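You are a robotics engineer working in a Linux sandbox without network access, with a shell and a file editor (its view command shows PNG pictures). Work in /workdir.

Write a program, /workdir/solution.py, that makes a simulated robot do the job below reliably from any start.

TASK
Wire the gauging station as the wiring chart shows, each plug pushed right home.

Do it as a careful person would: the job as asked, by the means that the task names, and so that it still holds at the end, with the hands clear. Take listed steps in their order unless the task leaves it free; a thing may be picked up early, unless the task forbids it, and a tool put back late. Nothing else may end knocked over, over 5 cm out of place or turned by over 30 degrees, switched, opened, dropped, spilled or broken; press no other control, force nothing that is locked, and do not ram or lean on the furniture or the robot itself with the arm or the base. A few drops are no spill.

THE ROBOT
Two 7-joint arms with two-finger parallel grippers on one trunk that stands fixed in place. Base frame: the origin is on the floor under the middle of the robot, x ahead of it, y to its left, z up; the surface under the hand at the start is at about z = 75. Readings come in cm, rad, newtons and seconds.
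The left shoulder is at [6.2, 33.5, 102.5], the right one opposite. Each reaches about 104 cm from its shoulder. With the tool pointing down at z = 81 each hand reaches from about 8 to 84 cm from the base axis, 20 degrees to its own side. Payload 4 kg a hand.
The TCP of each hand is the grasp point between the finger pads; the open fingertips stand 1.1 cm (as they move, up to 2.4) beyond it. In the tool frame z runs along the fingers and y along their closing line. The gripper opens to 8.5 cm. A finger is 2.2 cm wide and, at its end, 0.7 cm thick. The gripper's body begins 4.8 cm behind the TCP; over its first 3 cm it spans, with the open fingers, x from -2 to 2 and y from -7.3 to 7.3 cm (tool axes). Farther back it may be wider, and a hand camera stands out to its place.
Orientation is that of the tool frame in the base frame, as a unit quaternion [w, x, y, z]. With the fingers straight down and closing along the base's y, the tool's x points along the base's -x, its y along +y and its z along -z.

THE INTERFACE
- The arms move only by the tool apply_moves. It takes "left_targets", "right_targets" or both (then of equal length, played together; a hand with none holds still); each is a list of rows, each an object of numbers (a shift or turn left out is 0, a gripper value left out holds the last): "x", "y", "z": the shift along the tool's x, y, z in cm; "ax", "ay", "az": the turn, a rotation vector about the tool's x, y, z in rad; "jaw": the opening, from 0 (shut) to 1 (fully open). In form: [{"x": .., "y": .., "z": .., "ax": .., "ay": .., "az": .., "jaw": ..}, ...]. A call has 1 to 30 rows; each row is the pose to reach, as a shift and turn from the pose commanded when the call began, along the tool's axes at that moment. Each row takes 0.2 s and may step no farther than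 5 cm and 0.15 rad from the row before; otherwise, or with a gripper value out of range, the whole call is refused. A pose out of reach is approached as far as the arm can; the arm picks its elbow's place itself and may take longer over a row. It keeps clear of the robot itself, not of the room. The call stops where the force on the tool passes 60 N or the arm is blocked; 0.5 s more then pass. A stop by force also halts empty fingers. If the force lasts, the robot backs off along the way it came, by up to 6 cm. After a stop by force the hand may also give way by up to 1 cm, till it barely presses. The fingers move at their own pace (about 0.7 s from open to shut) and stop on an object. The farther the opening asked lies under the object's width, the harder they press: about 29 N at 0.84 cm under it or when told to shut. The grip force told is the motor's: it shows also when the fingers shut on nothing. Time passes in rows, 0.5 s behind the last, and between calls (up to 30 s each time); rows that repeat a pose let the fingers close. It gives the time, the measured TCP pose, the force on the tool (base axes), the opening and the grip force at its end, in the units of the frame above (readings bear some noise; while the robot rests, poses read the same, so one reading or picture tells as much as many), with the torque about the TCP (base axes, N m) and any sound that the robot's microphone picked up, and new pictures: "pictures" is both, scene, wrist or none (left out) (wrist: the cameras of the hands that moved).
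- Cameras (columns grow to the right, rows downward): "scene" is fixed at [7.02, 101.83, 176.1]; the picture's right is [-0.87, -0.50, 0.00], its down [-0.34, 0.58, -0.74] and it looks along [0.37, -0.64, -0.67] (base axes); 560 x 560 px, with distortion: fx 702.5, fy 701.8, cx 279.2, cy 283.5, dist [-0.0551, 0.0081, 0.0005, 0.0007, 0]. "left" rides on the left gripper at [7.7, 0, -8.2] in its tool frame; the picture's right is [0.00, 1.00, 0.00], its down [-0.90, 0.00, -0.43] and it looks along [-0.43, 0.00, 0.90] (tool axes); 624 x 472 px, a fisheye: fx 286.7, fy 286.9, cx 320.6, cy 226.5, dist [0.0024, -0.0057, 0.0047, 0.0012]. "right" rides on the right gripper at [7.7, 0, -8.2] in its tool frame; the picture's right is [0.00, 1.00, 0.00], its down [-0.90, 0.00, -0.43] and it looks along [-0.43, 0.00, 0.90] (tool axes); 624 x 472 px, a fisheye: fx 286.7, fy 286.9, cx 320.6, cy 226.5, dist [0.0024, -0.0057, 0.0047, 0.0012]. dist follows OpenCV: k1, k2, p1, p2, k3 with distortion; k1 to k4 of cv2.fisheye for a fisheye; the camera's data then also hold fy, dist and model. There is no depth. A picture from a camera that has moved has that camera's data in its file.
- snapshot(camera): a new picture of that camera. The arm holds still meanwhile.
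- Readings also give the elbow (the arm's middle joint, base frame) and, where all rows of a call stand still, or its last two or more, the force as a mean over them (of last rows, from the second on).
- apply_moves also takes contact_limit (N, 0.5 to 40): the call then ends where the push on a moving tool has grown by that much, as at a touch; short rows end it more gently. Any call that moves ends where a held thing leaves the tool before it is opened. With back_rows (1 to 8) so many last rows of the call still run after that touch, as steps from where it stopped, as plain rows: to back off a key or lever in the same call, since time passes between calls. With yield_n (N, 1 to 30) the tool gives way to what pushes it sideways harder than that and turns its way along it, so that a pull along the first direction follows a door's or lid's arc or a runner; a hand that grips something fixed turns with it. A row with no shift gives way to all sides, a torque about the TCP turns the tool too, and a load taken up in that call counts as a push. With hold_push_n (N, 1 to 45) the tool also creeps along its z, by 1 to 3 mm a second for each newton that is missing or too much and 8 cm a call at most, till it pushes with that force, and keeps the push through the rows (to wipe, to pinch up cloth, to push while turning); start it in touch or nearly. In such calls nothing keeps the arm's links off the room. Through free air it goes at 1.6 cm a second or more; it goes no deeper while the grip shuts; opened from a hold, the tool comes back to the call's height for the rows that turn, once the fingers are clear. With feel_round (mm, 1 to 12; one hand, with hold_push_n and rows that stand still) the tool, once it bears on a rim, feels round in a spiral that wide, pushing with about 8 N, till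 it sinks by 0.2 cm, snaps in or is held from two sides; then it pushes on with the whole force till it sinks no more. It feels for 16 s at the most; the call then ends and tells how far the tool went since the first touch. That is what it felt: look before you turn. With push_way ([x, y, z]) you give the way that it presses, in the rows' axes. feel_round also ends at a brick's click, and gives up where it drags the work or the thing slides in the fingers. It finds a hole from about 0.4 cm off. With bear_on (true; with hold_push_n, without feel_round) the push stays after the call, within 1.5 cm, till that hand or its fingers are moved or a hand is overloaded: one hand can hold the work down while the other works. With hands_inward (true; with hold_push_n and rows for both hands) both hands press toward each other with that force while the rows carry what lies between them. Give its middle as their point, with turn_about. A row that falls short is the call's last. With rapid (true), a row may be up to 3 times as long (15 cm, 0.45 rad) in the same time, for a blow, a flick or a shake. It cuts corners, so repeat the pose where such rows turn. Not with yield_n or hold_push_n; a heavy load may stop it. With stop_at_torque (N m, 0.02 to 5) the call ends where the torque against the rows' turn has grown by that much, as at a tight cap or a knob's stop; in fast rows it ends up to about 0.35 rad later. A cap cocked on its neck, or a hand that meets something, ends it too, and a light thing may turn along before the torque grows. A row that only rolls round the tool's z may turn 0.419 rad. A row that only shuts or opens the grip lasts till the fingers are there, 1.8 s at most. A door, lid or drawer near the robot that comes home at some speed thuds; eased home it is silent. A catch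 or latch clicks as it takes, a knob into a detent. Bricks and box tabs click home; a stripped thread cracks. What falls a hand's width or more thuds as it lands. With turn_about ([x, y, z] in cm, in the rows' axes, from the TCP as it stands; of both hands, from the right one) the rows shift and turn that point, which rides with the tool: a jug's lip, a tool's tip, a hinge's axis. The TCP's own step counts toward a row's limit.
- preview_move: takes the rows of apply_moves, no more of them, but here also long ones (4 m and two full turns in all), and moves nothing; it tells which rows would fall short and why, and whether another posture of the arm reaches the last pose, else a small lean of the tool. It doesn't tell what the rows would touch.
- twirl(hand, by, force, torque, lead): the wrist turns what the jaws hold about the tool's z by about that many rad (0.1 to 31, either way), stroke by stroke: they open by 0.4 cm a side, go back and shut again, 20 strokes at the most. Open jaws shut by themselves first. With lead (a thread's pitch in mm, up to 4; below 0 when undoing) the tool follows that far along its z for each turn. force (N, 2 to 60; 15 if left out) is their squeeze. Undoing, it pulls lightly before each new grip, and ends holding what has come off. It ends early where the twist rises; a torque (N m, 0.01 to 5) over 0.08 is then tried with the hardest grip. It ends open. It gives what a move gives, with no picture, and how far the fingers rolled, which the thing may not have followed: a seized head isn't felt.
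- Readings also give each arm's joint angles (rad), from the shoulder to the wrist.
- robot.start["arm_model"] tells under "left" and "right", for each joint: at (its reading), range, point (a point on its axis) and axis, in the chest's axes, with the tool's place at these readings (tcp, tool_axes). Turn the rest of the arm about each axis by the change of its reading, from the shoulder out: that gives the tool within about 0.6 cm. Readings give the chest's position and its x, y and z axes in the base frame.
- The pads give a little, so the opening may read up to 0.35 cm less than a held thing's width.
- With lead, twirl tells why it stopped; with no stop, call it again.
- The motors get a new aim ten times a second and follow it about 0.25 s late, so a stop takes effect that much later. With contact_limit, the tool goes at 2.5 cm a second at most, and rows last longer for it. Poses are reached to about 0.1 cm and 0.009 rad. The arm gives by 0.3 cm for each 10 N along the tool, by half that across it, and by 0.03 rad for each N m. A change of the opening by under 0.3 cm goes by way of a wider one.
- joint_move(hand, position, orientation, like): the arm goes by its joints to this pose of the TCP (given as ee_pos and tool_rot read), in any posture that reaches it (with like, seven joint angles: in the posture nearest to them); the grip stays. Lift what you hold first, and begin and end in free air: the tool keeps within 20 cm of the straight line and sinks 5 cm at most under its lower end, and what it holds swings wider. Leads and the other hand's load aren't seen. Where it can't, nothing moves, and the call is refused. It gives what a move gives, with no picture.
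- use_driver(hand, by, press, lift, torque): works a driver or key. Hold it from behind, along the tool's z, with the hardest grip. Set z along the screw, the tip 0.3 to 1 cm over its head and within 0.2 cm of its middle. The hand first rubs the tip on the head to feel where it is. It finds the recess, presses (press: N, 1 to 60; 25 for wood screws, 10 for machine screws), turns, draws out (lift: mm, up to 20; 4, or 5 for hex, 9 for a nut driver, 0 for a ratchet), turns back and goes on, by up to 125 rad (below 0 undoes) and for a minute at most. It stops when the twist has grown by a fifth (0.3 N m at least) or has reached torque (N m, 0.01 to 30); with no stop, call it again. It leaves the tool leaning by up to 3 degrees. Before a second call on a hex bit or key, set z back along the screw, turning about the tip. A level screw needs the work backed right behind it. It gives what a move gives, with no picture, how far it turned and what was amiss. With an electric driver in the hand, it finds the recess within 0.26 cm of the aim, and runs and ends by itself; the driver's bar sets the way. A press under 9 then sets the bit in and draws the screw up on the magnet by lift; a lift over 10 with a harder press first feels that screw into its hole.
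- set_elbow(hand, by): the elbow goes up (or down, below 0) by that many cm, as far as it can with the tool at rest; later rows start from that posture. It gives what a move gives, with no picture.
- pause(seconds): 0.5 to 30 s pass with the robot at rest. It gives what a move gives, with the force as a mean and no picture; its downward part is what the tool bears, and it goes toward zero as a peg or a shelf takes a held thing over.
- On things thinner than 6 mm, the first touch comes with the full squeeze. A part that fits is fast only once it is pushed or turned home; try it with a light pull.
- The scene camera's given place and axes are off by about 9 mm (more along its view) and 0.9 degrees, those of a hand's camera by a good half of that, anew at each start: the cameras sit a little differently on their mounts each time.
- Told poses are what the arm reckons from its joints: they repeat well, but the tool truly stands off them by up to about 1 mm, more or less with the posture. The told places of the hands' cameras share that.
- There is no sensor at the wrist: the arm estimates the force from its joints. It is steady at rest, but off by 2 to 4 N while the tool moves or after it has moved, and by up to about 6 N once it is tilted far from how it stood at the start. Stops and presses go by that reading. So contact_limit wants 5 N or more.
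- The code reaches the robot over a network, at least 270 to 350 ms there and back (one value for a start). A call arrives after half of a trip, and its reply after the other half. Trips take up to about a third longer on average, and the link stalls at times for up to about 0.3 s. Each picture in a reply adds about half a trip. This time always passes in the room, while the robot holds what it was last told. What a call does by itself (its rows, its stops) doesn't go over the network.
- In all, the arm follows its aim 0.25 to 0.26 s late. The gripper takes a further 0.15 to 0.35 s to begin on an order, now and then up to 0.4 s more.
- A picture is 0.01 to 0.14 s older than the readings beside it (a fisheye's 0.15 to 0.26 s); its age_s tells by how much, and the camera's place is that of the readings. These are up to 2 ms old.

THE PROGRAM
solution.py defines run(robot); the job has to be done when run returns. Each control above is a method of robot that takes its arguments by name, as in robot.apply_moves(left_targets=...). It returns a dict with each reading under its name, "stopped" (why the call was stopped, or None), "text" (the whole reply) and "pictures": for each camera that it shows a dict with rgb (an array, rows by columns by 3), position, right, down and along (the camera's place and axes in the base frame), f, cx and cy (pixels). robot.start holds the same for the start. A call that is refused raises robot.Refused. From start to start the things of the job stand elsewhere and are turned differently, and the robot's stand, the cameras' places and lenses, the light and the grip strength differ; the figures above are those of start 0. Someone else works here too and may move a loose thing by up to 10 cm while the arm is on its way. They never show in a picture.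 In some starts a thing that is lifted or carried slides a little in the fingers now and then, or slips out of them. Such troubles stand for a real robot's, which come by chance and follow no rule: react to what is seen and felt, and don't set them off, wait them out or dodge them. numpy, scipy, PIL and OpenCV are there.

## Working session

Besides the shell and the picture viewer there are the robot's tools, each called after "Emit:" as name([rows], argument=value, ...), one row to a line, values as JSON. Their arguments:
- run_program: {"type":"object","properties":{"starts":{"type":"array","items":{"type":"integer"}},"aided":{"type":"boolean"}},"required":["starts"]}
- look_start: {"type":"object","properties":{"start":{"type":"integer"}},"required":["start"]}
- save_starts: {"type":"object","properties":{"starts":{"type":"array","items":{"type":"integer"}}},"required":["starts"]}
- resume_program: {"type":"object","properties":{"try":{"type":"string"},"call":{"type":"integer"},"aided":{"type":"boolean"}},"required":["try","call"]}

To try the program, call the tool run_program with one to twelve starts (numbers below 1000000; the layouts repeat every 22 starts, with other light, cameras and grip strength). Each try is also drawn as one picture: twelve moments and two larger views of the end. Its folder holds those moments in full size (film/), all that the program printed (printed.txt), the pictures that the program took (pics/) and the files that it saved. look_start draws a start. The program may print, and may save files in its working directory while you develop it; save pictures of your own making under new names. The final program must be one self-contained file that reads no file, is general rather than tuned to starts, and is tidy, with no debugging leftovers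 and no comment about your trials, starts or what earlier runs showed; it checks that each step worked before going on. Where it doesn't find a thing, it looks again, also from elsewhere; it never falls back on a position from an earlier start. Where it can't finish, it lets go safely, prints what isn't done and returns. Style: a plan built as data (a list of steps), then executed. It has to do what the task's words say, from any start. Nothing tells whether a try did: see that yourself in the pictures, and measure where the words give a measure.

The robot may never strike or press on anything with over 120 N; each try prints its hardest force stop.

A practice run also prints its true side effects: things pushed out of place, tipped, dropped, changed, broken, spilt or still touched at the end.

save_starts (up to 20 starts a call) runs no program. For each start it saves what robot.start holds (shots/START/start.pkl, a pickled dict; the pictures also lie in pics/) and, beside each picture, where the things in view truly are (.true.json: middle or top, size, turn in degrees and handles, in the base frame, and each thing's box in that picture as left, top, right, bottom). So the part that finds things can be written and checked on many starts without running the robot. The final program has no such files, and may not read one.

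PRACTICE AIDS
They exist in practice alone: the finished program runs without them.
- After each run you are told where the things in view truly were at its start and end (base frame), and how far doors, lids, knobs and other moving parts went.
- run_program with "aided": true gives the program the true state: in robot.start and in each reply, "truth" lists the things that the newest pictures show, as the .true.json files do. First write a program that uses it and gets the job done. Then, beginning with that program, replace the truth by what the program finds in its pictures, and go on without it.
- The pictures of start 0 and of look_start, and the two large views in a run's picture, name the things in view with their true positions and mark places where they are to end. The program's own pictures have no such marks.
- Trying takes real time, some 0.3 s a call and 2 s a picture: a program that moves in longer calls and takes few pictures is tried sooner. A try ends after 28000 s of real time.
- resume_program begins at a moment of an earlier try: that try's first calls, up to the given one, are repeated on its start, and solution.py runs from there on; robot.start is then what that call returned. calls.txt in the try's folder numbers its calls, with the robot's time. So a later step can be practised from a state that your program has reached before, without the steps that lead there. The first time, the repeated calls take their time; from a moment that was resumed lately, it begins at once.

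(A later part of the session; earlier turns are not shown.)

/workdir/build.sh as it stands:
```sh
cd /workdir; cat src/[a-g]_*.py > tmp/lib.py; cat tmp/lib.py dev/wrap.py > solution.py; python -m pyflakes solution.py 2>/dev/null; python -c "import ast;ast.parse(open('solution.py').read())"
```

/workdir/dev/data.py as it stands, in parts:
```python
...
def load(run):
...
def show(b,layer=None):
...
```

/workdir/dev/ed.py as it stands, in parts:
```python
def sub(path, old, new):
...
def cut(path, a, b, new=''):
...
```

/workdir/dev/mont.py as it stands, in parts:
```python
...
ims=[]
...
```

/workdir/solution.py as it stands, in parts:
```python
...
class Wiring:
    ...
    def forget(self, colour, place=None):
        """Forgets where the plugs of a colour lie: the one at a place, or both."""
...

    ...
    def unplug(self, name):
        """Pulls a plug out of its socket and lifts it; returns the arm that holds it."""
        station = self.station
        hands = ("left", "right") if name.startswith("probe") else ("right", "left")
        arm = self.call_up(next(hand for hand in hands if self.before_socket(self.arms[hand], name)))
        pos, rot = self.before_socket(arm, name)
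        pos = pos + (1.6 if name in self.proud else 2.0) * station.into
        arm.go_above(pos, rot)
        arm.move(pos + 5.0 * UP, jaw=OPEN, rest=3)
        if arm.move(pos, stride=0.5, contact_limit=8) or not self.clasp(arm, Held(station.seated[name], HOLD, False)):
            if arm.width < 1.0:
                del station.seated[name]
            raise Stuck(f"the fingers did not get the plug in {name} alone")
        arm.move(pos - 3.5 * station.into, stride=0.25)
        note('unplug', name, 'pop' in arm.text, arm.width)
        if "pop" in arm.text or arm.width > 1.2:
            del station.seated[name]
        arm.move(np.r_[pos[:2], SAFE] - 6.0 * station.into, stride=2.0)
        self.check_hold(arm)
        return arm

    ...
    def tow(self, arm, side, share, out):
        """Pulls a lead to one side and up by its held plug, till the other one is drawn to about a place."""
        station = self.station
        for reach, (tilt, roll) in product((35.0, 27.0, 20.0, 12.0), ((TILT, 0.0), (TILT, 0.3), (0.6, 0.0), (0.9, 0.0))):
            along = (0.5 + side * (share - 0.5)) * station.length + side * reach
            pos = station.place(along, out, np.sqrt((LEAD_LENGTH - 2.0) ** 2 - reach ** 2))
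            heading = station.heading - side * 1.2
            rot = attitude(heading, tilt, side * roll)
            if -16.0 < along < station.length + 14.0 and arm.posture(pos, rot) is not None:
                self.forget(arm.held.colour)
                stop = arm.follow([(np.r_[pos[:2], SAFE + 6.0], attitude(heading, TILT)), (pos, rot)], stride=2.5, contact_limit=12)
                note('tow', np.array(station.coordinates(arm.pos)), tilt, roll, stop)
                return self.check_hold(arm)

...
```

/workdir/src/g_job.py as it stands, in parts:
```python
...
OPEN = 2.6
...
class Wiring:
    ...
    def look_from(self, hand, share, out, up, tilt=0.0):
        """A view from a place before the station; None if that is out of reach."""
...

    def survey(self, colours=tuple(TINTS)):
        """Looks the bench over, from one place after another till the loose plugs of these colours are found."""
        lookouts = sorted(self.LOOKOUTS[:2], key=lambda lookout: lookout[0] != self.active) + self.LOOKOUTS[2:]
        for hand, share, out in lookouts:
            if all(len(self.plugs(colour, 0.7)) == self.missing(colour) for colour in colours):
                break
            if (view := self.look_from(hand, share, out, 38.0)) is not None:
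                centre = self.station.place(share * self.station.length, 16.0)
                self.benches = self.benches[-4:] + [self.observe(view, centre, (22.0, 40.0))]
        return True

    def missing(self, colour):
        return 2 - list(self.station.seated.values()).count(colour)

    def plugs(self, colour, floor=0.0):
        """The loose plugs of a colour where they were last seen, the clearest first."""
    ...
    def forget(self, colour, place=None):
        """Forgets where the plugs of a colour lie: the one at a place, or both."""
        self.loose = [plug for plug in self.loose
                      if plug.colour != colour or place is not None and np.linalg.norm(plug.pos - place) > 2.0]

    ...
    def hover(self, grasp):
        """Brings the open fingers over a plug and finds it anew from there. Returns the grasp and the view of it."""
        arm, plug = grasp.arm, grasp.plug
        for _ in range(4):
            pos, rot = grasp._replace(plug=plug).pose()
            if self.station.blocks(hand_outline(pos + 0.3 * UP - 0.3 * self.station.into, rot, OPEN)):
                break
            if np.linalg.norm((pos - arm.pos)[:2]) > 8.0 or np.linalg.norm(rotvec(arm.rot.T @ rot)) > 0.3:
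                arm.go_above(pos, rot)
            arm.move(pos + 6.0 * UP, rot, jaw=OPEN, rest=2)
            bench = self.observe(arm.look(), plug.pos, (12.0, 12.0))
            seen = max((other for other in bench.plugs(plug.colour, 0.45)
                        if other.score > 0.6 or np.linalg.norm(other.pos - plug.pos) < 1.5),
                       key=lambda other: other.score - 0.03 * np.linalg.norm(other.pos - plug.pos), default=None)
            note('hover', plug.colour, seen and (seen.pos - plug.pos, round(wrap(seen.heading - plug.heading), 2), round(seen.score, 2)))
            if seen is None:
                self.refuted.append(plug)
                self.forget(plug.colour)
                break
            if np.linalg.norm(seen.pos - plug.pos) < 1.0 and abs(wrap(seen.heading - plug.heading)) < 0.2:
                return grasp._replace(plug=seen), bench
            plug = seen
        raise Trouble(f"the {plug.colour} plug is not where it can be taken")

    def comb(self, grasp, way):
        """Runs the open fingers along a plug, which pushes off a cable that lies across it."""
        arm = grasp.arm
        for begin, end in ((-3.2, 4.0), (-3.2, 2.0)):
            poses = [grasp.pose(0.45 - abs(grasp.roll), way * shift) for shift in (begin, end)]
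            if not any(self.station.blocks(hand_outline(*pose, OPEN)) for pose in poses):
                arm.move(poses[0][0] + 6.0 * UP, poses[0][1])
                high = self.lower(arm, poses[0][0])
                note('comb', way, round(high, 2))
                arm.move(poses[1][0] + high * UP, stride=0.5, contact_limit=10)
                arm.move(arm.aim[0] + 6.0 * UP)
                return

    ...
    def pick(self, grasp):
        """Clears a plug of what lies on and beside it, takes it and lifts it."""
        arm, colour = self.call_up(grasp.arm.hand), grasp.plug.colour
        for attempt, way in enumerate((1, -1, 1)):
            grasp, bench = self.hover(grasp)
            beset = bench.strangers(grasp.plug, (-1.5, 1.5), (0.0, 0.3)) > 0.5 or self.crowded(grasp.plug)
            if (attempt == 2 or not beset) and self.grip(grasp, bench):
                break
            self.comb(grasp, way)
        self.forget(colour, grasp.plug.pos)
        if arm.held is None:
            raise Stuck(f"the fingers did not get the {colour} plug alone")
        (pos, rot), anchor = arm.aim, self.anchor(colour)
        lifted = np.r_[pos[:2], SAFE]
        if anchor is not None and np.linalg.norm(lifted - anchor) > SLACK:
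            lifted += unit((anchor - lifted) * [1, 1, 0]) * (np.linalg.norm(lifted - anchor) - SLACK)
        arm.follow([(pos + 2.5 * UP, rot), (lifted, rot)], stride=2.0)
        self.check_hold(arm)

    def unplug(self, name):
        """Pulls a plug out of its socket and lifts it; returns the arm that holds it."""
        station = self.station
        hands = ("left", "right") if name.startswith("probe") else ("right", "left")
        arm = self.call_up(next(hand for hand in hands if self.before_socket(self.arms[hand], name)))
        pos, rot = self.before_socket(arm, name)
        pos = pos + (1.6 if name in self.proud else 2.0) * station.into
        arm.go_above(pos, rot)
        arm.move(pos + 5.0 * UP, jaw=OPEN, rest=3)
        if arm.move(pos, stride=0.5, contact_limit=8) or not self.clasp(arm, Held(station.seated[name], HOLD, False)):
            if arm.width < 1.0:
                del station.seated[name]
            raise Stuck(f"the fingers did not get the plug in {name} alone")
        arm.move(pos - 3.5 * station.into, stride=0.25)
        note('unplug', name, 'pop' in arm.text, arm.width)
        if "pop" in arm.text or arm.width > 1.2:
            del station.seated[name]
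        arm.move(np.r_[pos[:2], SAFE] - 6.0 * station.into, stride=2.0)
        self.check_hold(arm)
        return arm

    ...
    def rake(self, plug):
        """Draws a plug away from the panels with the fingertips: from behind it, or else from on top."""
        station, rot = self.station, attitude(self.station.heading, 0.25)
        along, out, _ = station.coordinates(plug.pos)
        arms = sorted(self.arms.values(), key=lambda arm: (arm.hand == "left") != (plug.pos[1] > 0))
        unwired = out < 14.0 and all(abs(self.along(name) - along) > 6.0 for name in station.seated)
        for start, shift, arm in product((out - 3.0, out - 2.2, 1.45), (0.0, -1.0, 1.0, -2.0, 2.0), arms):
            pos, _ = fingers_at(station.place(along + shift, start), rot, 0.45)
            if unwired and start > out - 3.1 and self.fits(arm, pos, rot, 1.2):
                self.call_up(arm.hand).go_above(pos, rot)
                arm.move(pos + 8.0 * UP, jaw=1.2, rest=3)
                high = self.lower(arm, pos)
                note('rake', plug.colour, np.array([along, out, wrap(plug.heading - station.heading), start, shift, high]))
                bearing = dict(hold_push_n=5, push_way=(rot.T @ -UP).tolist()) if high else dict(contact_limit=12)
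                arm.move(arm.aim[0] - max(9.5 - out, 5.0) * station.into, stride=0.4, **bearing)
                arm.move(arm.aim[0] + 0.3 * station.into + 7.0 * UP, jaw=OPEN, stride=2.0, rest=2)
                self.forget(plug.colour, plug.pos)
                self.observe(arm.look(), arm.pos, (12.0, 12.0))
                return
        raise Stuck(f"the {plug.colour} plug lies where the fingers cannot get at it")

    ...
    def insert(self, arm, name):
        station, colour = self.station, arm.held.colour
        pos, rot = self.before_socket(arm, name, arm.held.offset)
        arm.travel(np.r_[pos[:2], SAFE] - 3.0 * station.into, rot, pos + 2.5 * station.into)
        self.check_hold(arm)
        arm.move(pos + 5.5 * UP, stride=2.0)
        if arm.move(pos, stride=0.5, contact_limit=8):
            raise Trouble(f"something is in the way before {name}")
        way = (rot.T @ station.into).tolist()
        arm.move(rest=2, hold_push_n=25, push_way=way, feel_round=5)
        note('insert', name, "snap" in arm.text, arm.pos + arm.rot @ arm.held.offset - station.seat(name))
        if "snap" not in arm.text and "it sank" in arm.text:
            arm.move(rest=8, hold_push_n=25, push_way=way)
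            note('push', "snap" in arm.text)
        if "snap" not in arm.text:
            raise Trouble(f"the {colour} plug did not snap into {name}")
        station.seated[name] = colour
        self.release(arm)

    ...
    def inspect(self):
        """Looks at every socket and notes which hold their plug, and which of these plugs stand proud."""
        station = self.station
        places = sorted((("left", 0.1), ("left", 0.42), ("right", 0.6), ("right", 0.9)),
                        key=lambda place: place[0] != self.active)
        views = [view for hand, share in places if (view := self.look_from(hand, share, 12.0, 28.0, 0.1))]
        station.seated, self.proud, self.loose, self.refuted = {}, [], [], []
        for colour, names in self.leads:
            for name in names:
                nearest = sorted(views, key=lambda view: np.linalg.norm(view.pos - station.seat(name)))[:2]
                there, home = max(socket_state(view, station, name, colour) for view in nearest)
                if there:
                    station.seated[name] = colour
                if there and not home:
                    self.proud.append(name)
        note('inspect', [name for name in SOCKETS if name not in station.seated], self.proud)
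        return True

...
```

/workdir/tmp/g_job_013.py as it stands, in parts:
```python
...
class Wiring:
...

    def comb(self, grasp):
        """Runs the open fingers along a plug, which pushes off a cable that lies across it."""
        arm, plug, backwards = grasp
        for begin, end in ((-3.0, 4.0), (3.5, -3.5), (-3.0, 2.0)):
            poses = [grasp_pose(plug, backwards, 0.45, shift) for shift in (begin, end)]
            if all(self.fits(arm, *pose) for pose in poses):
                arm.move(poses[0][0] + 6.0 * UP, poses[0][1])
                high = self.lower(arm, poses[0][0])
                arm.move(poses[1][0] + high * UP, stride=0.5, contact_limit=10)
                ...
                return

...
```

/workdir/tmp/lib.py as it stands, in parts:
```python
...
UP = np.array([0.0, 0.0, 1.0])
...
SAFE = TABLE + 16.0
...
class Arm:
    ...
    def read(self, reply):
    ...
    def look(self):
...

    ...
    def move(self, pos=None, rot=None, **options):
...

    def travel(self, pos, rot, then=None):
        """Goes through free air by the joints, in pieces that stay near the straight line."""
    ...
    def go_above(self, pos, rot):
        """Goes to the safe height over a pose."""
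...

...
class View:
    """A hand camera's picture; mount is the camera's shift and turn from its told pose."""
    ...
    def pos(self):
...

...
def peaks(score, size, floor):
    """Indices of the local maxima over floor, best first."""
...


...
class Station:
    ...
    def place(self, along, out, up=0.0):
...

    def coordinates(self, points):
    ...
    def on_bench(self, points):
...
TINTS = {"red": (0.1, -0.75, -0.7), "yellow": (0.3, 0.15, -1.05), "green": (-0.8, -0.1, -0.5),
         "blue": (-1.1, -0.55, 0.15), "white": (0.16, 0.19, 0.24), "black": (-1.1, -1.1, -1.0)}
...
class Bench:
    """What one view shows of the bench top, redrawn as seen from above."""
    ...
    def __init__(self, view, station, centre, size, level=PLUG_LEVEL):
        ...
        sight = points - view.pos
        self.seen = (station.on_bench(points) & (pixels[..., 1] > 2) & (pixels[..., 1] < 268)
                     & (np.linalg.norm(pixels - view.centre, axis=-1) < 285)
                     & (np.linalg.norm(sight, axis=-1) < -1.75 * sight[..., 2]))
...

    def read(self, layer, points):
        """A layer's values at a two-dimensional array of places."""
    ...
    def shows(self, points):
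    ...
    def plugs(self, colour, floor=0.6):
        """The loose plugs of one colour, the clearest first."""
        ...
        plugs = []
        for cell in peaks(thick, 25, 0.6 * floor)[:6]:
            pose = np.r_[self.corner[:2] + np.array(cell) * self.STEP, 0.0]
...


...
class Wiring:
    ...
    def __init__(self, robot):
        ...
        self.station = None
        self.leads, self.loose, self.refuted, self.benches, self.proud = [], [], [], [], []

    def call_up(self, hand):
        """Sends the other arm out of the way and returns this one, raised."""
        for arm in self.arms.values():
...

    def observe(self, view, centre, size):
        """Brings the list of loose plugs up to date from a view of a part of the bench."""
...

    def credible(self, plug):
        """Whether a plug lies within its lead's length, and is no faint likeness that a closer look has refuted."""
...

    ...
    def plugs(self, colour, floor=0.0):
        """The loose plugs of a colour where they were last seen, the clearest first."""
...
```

View /workdir/tmp/a.png

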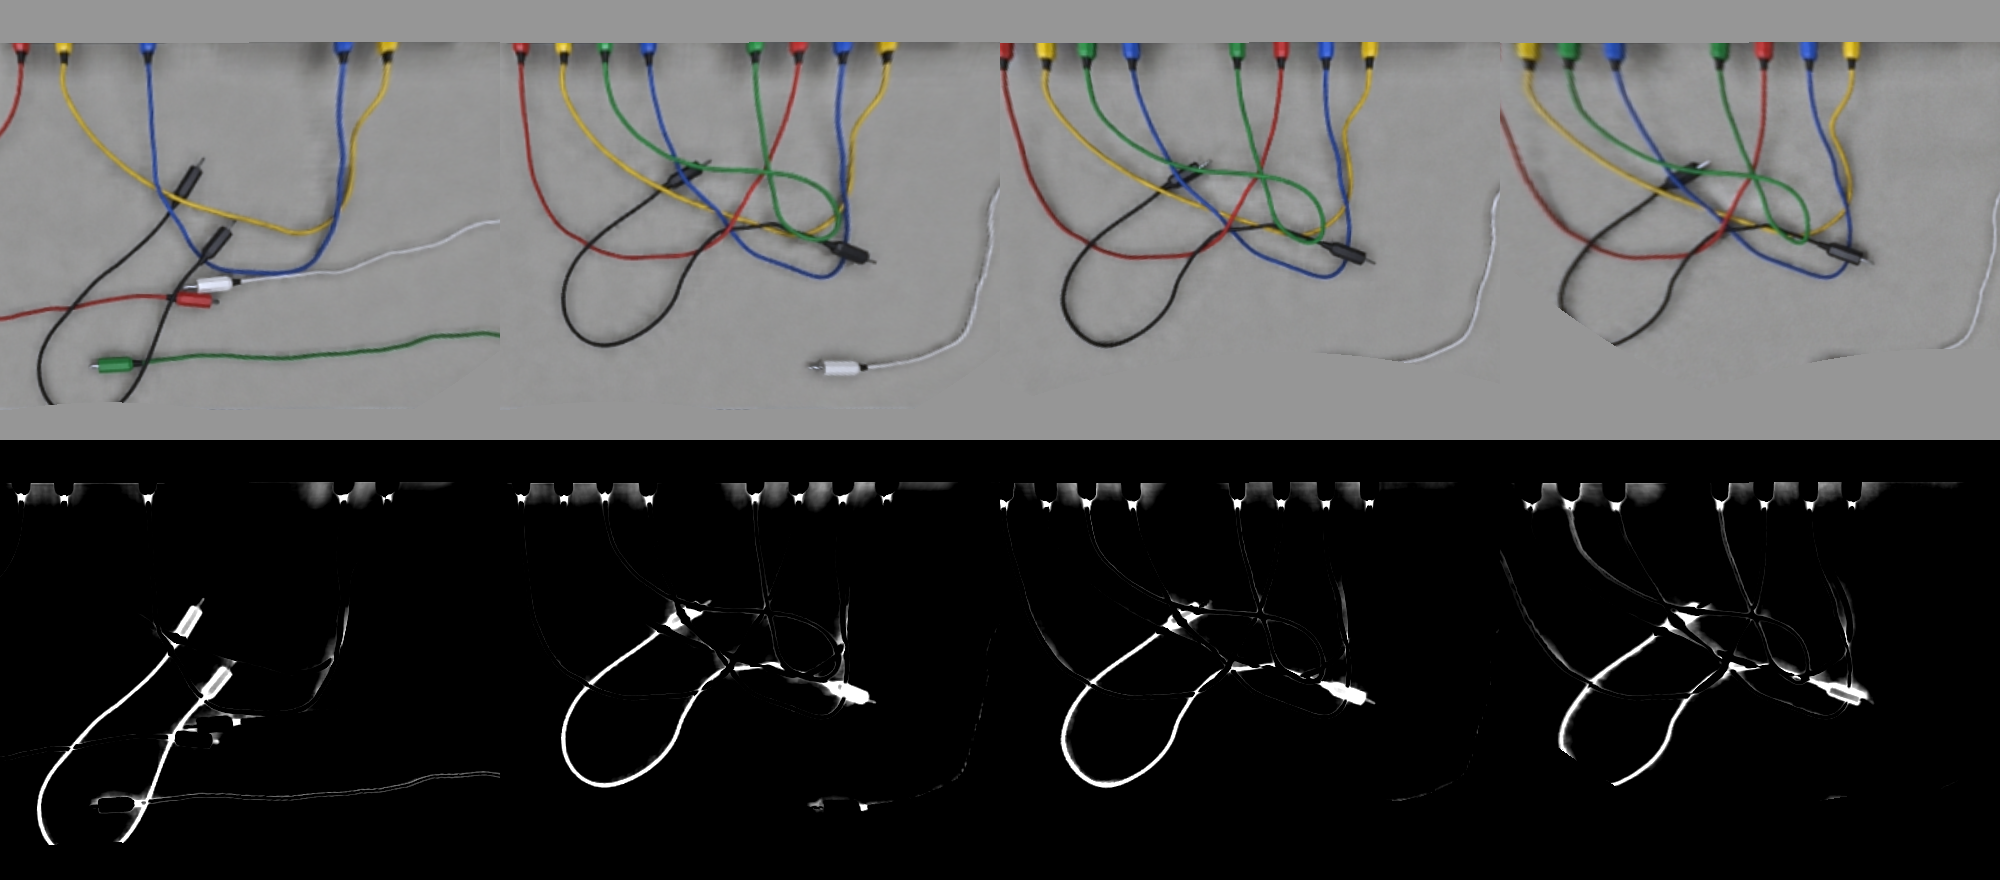

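```bash
cd /workdir && cat > tmp/t30.py <<'E'
exec(open('/workdir/dev/data.py').read())
L,st,M=load('runs/016_start46')
ims=[]
for i,sh in ((56,.9),(57,.12),(58,.4),(59,.68),(60,-.12),(61,1.1)):
    p=L[i]; st.seated=p['seated']
    v=View(p,M[p['hand']])
    b=Bench(v,st,st.place(sh*st.length,16),(22.,40.))
    pl=b.plugs('black',0.5)
    print(i,p['name'][-20:],[(np.r_[st.coordinates(q.pos)[:2],q.heading,q.score]) for q in pl[:4]])
    if i in (57,60,61): ims.append(np.vstack([show(b),show(b,b.shares['black'])]))
cv2.imwrite('tmp/a.png',np.hstack(ims)[:, :2400])
E
python tmp/t30.py
```

```text
56 367 survey [array([31.52, 21.45, -1.92,  0.75])]
57 370 survey [array([32.13, 21.35, -1.86,  0.67])]
58 372 survey [array([31.85, 21.41, -1.98,  0.71]), array([-6.83, -4.11,  0.84,  0.66])]
59 376 survey [array([31.57, 21.52, -1.95,  0.72]), array([ 5.35, 21.15,  2.3 ,  0.51])]
60 379 survey []
61 382 survey []
```

View /workdir/tmp/a.png

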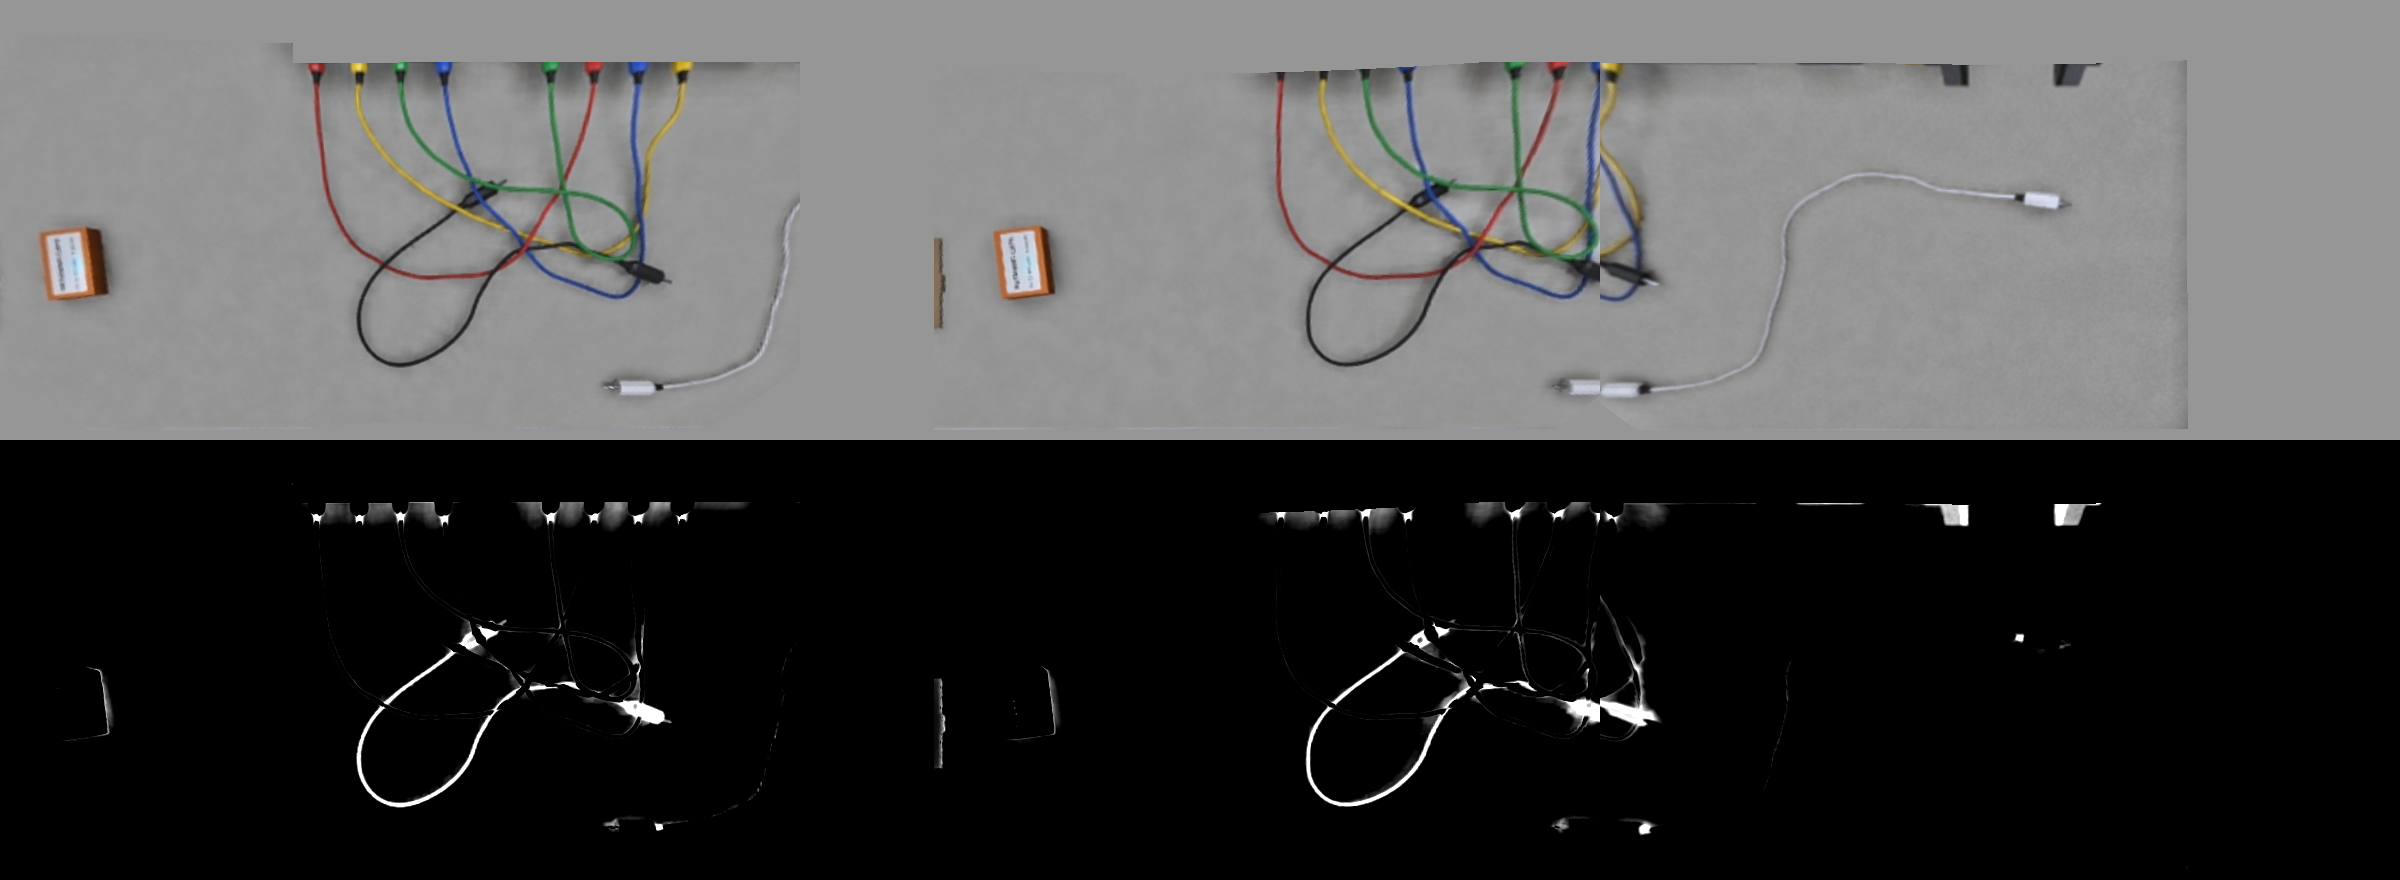

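```bash
cd /workdir && python dev/mont.py 16/46:37,38,39,40,42,43,46,47,48
```

```text
(no output)
```

View /workdir/tmp/a.png

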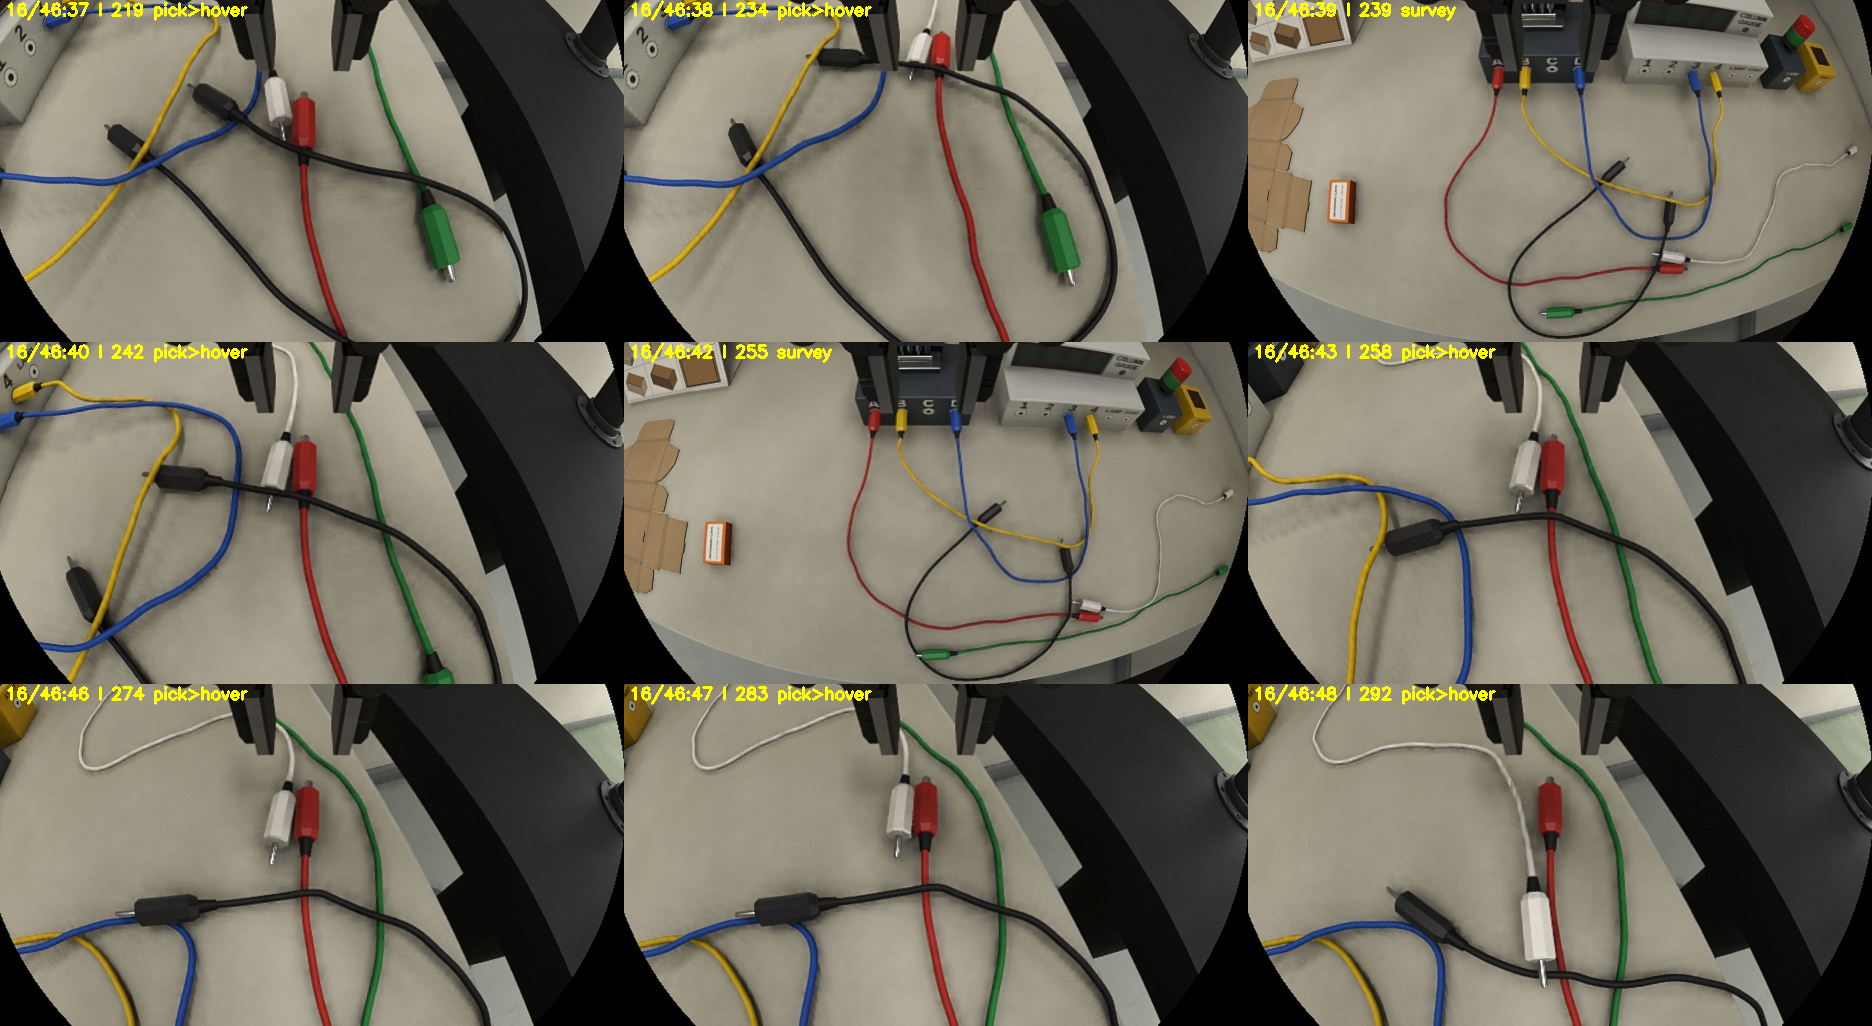

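```bash
cd /workdir && cat > tmp/e40.py <<'E'
exec(open('/workdir/dev/ed.py').read())
sub(G,'''        self.leads, self.loose, self.refuted, self.benches, self.proud = [], [], [], [], []
''','''        self.leads, self.loose, self.refuted, self.benches, self.proud = [], [], [], [], []
        self.searched = False
        self.comb_way = 1
''')
cut(G,'    def observe(self','    def credible','''    def observe(self, view, centre, size, fresh=()):
        """Brings the list of loose plugs up to date from a view of a part of the bench.

        Sightings from the fresh views, since which nothing was moved, stand even if this one misses them.
        """
        bench = Bench(view, self.station, centre, size)
        self.loose = [plug for plug in self.loose if not bench.shows(plug.pos[None, None])] + list(fresh)
        self.loose += [plug for colour in TINTS for plug in bench.plugs(colour) if self.credible(plug)]
        return bench

''')
open('/workdir/tmp/x','w').write('')
E
sed -n 1,40p dev/ed.py; cat dev/mock.py | head -80
```

```text
def sub(path, old, new):
    s=open(path).read(); assert s.count(old)==1, (s.count(old),old); open(path,'w').write(s.replace(old,new))
def cut(path, a, b, new=''):
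    s=open(path).read(); i=s.index(a); j=s.index(b,i); open(path,'w').write(s[:i]+new+s[j:])
A,B,C,D,P,F,G=['/workdir/src/'+n+'.py' for n in 'a_head b_arm c_view d_station e_plugs f_chart g_job'.split()]
"""Kinematic stand-in: shows recorded pictures taken nearest to the camera's present pose."""
import sys; sys.path.insert(0,'/workdir/dev')
import data
from data import *
data.note=lambda *a: print('  #',*a); data.keep=lambda j: None
class Mock:
    class Refused(Exception): pass
    def __init__(s,start,run):
        s.start=pickle.load(open(f'/workdir/shots/{start}/start.pkl','rb')); s.d=dict(s.start); s.L=pickle.load(open(run+'/log.pkl','rb')); s.say=['it sank']; s.n=0
    def pose(s,h):
        w,x,y,z=s.d[h+'_tool_rot']; return np.array(s.d[h+'_ee_pos']),Rotation.from_quat([x,y,z,w]).as_matrix()
    def joint_move(s,hand,position,orientation,like):
        s.d.update({hand+'_ee_pos':position,hand+'_tool_rot':orientation,hand+'_joint angles':like,'stopped':None,'text':''}); return dict(s.d)
    def apply_moves(s,**k):
        json.dumps(k); h='left' if 'left_targets' in k else 'right'; r=k[h+'_targets'][-1]; p,R=s.pose(h); assert len(k[h+'_targets'])<=30
        x,y,z,w=Rotation.from_matrix(R@turn([r['ax'],r['ay'],r['az']])).as_quat()
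        s.d.update({h+'_ee_pos':p+R@[r['x'],r['y'],r['z']],h+'_tool_rot':[w,x,y,z],'stopped':None,'text':''})
        if 'jaw' in r: s.d[h+'_gripper_width']=max(r['jaw']*8.5,1.4)
        if 'hold_push_n' in k: s.d['text']=s.say[s.n%len(s.say)]; s.n+=1
        return dict(s.d)
    def snapshot(s,camera):
        p,R=s.pose(camera); c=p+R@CAMERA
        return {'pictures':{camera:min(s.L,key=lambda q:np.linalg.norm(np.array(q['position'])-c)+30*np.linalg.norm(np.array(q['along'])-R@[-0.43,0,0.9]))}}
if __name__=='__main__':
    m=Mock(0,'runs/013_start0'); m.L=m.L[:14]+[p for p in m.L if 'inspect' in p['name'] or 'hover' in p['name']]+pickle.load(open('runs/010_start0/log.pkl','rb'))[12:13]
    job=Wiring(m)
    print([carry_out(job,s) for s in OPENING]); job.survey()
    plan=wiring_plan(job); print([(s.action.__name__,s.arguments) for s in plan])
    m.say=['it sank','','','snap','nothing']
    for s in plan[:1]+plan[6:9]+plan[18:20]+plan[-1:]: print(s.arguments,carry_out(job,s._replace(tries=2)))
    print(job.undone()); print([carry_out(job,s) for s in wiring_plan(job)], job.withdraw())
```

```bash
cd /workdir && grep -c "searched" src/g_job.py; cat > tmp/e40.py <<'E'
exec(open('/workdir/dev/ed.py').read())
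sub(G,'''        self.leads, self.loose, self.refuted, self.benches, self.proud = [], [], [], [], []
''','''        self.leads, self.loose, self.refuted, self.benches, self.proud = [], [], [], [], []
        self.searched = False
        self.comb_way = 1
''')
cut(G,'    def observe(self','    def credible','''    def observe(self, bench, fresh=()):
        """Brings the list of loose plugs up to date, and returns those that this view of the bench shows.

        Fresh sightings, since which nothing was moved, stand even if this view misses them.
        """
        sighted = [plug for colour in TINTS for plug in bench.plugs(colour) if self.credible(plug)]
        self.loose = [plug for plug in self.loose if not bench.shows(plug.pos[None, None])] + [*fresh, *sighted]
        return sighted

    def look_closely(self, arm, centre):
        bench = Bench(arm.look(), self.station, centre, (12.0, 12.0))
        self.observe(bench)
        return bench

''')
cut(G,'    def survey(self','    def missing','''    def survey(self, colours=tuple(TINTS)):
        """Looks the bench over, from one place after another till the loose plugs of these colours are found."""
        station, fresh = self.station, []
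        lookouts = sorted(self.LOOKOUTS[:2], key=lambda lookout: lookout[0] != self.active) + self.LOOKOUTS[2:]
        for hand, share, out in lookouts:
            if self.searched or all(len(self.plugs(colour, 0.7)) == self.missing(colour) for colour in colours):
                return True
            if (view := self.look_from(hand, share, out, 38.0)) is not None:
                bench = Bench(view, station, station.place(share * station.length, 16.0), (22.0, 40.0))
                self.benches = self.benches[-4:] + [bench]
                fresh += self.observe(bench, fresh)
        self.searched = True
        return True

''')
sub(G,'''        """Forgets where the plugs of a colour lie: the one at a place, or both."""
''','''        """Forgets where the plugs of a colour lie: the one at a place, or both."""
        self.searched = False
''')
sub(G,"bench = self.observe(arm.look(), plug.pos, (12.0, 12.0))","bench = self.look_closely(arm, plug.pos)")
sub(G,"self.observe(arm.look(), arm.pos, (12.0, 12.0))","self.look_closely(arm, arm.pos)")
sub(G,'''    def comb(self, grasp, way):
        """Runs the open fingers along a plug, which pushes off a cable that lies across it."""
        arm = grasp.arm
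''','''    def comb(self, grasp):
        """Runs the open fingers along a plug, forwards and backwards by turns, to push off what lies at it."""
        arm, way = grasp.arm, self.comb_way
        self.comb_way = -way
''')
sub(G,"for attempt, way in enumerate((1, -1, 1)):","for attempt in range(3):")
sub(G,'''                break
            self.comb(grasp, way)
''','''                self.comb_way = 1
                break
            self.comb(grasp)
''')
sub(G,'''        pos = pos + (1.6 if name in self.proud else 2.0) * station.into
        arm.go_above(pos, rot)
        arm.move(pos + 5.0 * UP, jaw=OPEN, rest=3)
''','''        arm.travel(np.r_[pos[:2], SAFE] - 3.0 * station.into, rot, pos + 2.5 * station.into)
        pos = pos + (1.6 if name in self.proud else 2.0) * station.into
        arm.move(pos + 5.5 * UP, jaw=OPEN, stride=2.0, rest=3)
''')
sub(G,"if unwired and start > out - 3.1 and","if unwired and -3.1 < start - out < 0.8 and")
sub(G,"station.seated, self.proud, self.loose, self.refuted = {}, [], [], []","station.seated, self.proud, self.loose, self.refuted, self.searched = {}, [], [], [], False")
sub(P,'''        self.seen = (station.on_bench(points) & (pixels[..., 1] > 2) & (pixels[..., 1] < 268)
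''','''        self.seen = (station.on_bench(points) & station.on_bench(points - 0.2 * sight)
                     & (pixels[..., 1] > 2) & (pixels[..., 1] < 268)
''')
sub(P,"peaks(thick, 25, 0.6 * floor)[:6]","peaks(thick, 25, 0.6 * floor)[:8]")
E
python tmp/e40.py && sh build.sh && python tmp/t30.py && python dev/mock.py 2>&1 | tail -8 | cut -c1-250
```

```text
0
56 367 survey [array([31.52, 21.45, -1.92,  0.75])]
57 370 survey [array([32.13, 21.35, -1.86,  0.67])]
58 372 survey [array([31.85, 21.41, -1.98,  0.71])]
59 376 survey [array([31.57, 21.52, -1.95,  0.72]), array([ 3.63, 25.4 ,  2.82,  0.53]), array([ 5.35, 21.15,  2.3 ,  0.51]), array([ 9.7 , 18.1 , -1.05,  0.51])]
60 379 survey []
61 382 survey []
  # hover red None
the red plug is not where it can be taken
('red', 'probe A', 'unit 2') False
  # inspect [] ['start sensor']
() True
['start sensor']
  # inspect [] ['start sensor']
[True] True
```

```bash
cd /workdir && python - <<'E'
exec(open('/workdir/dev/ed.py').read())
sub(G,'''        arm.move(pos - 3.5 * station.into, stride=0.25)
''','''        self.forget(arm.held.colour)
        arm.move(pos - 3.5 * station.into, stride=0.25)
''')
E
sh build.sh && python -m py_compile solution.py && grep -c "def wiring_plan" solution.py && cp solution.py tmp/sol_017.py
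```

```text
1
```

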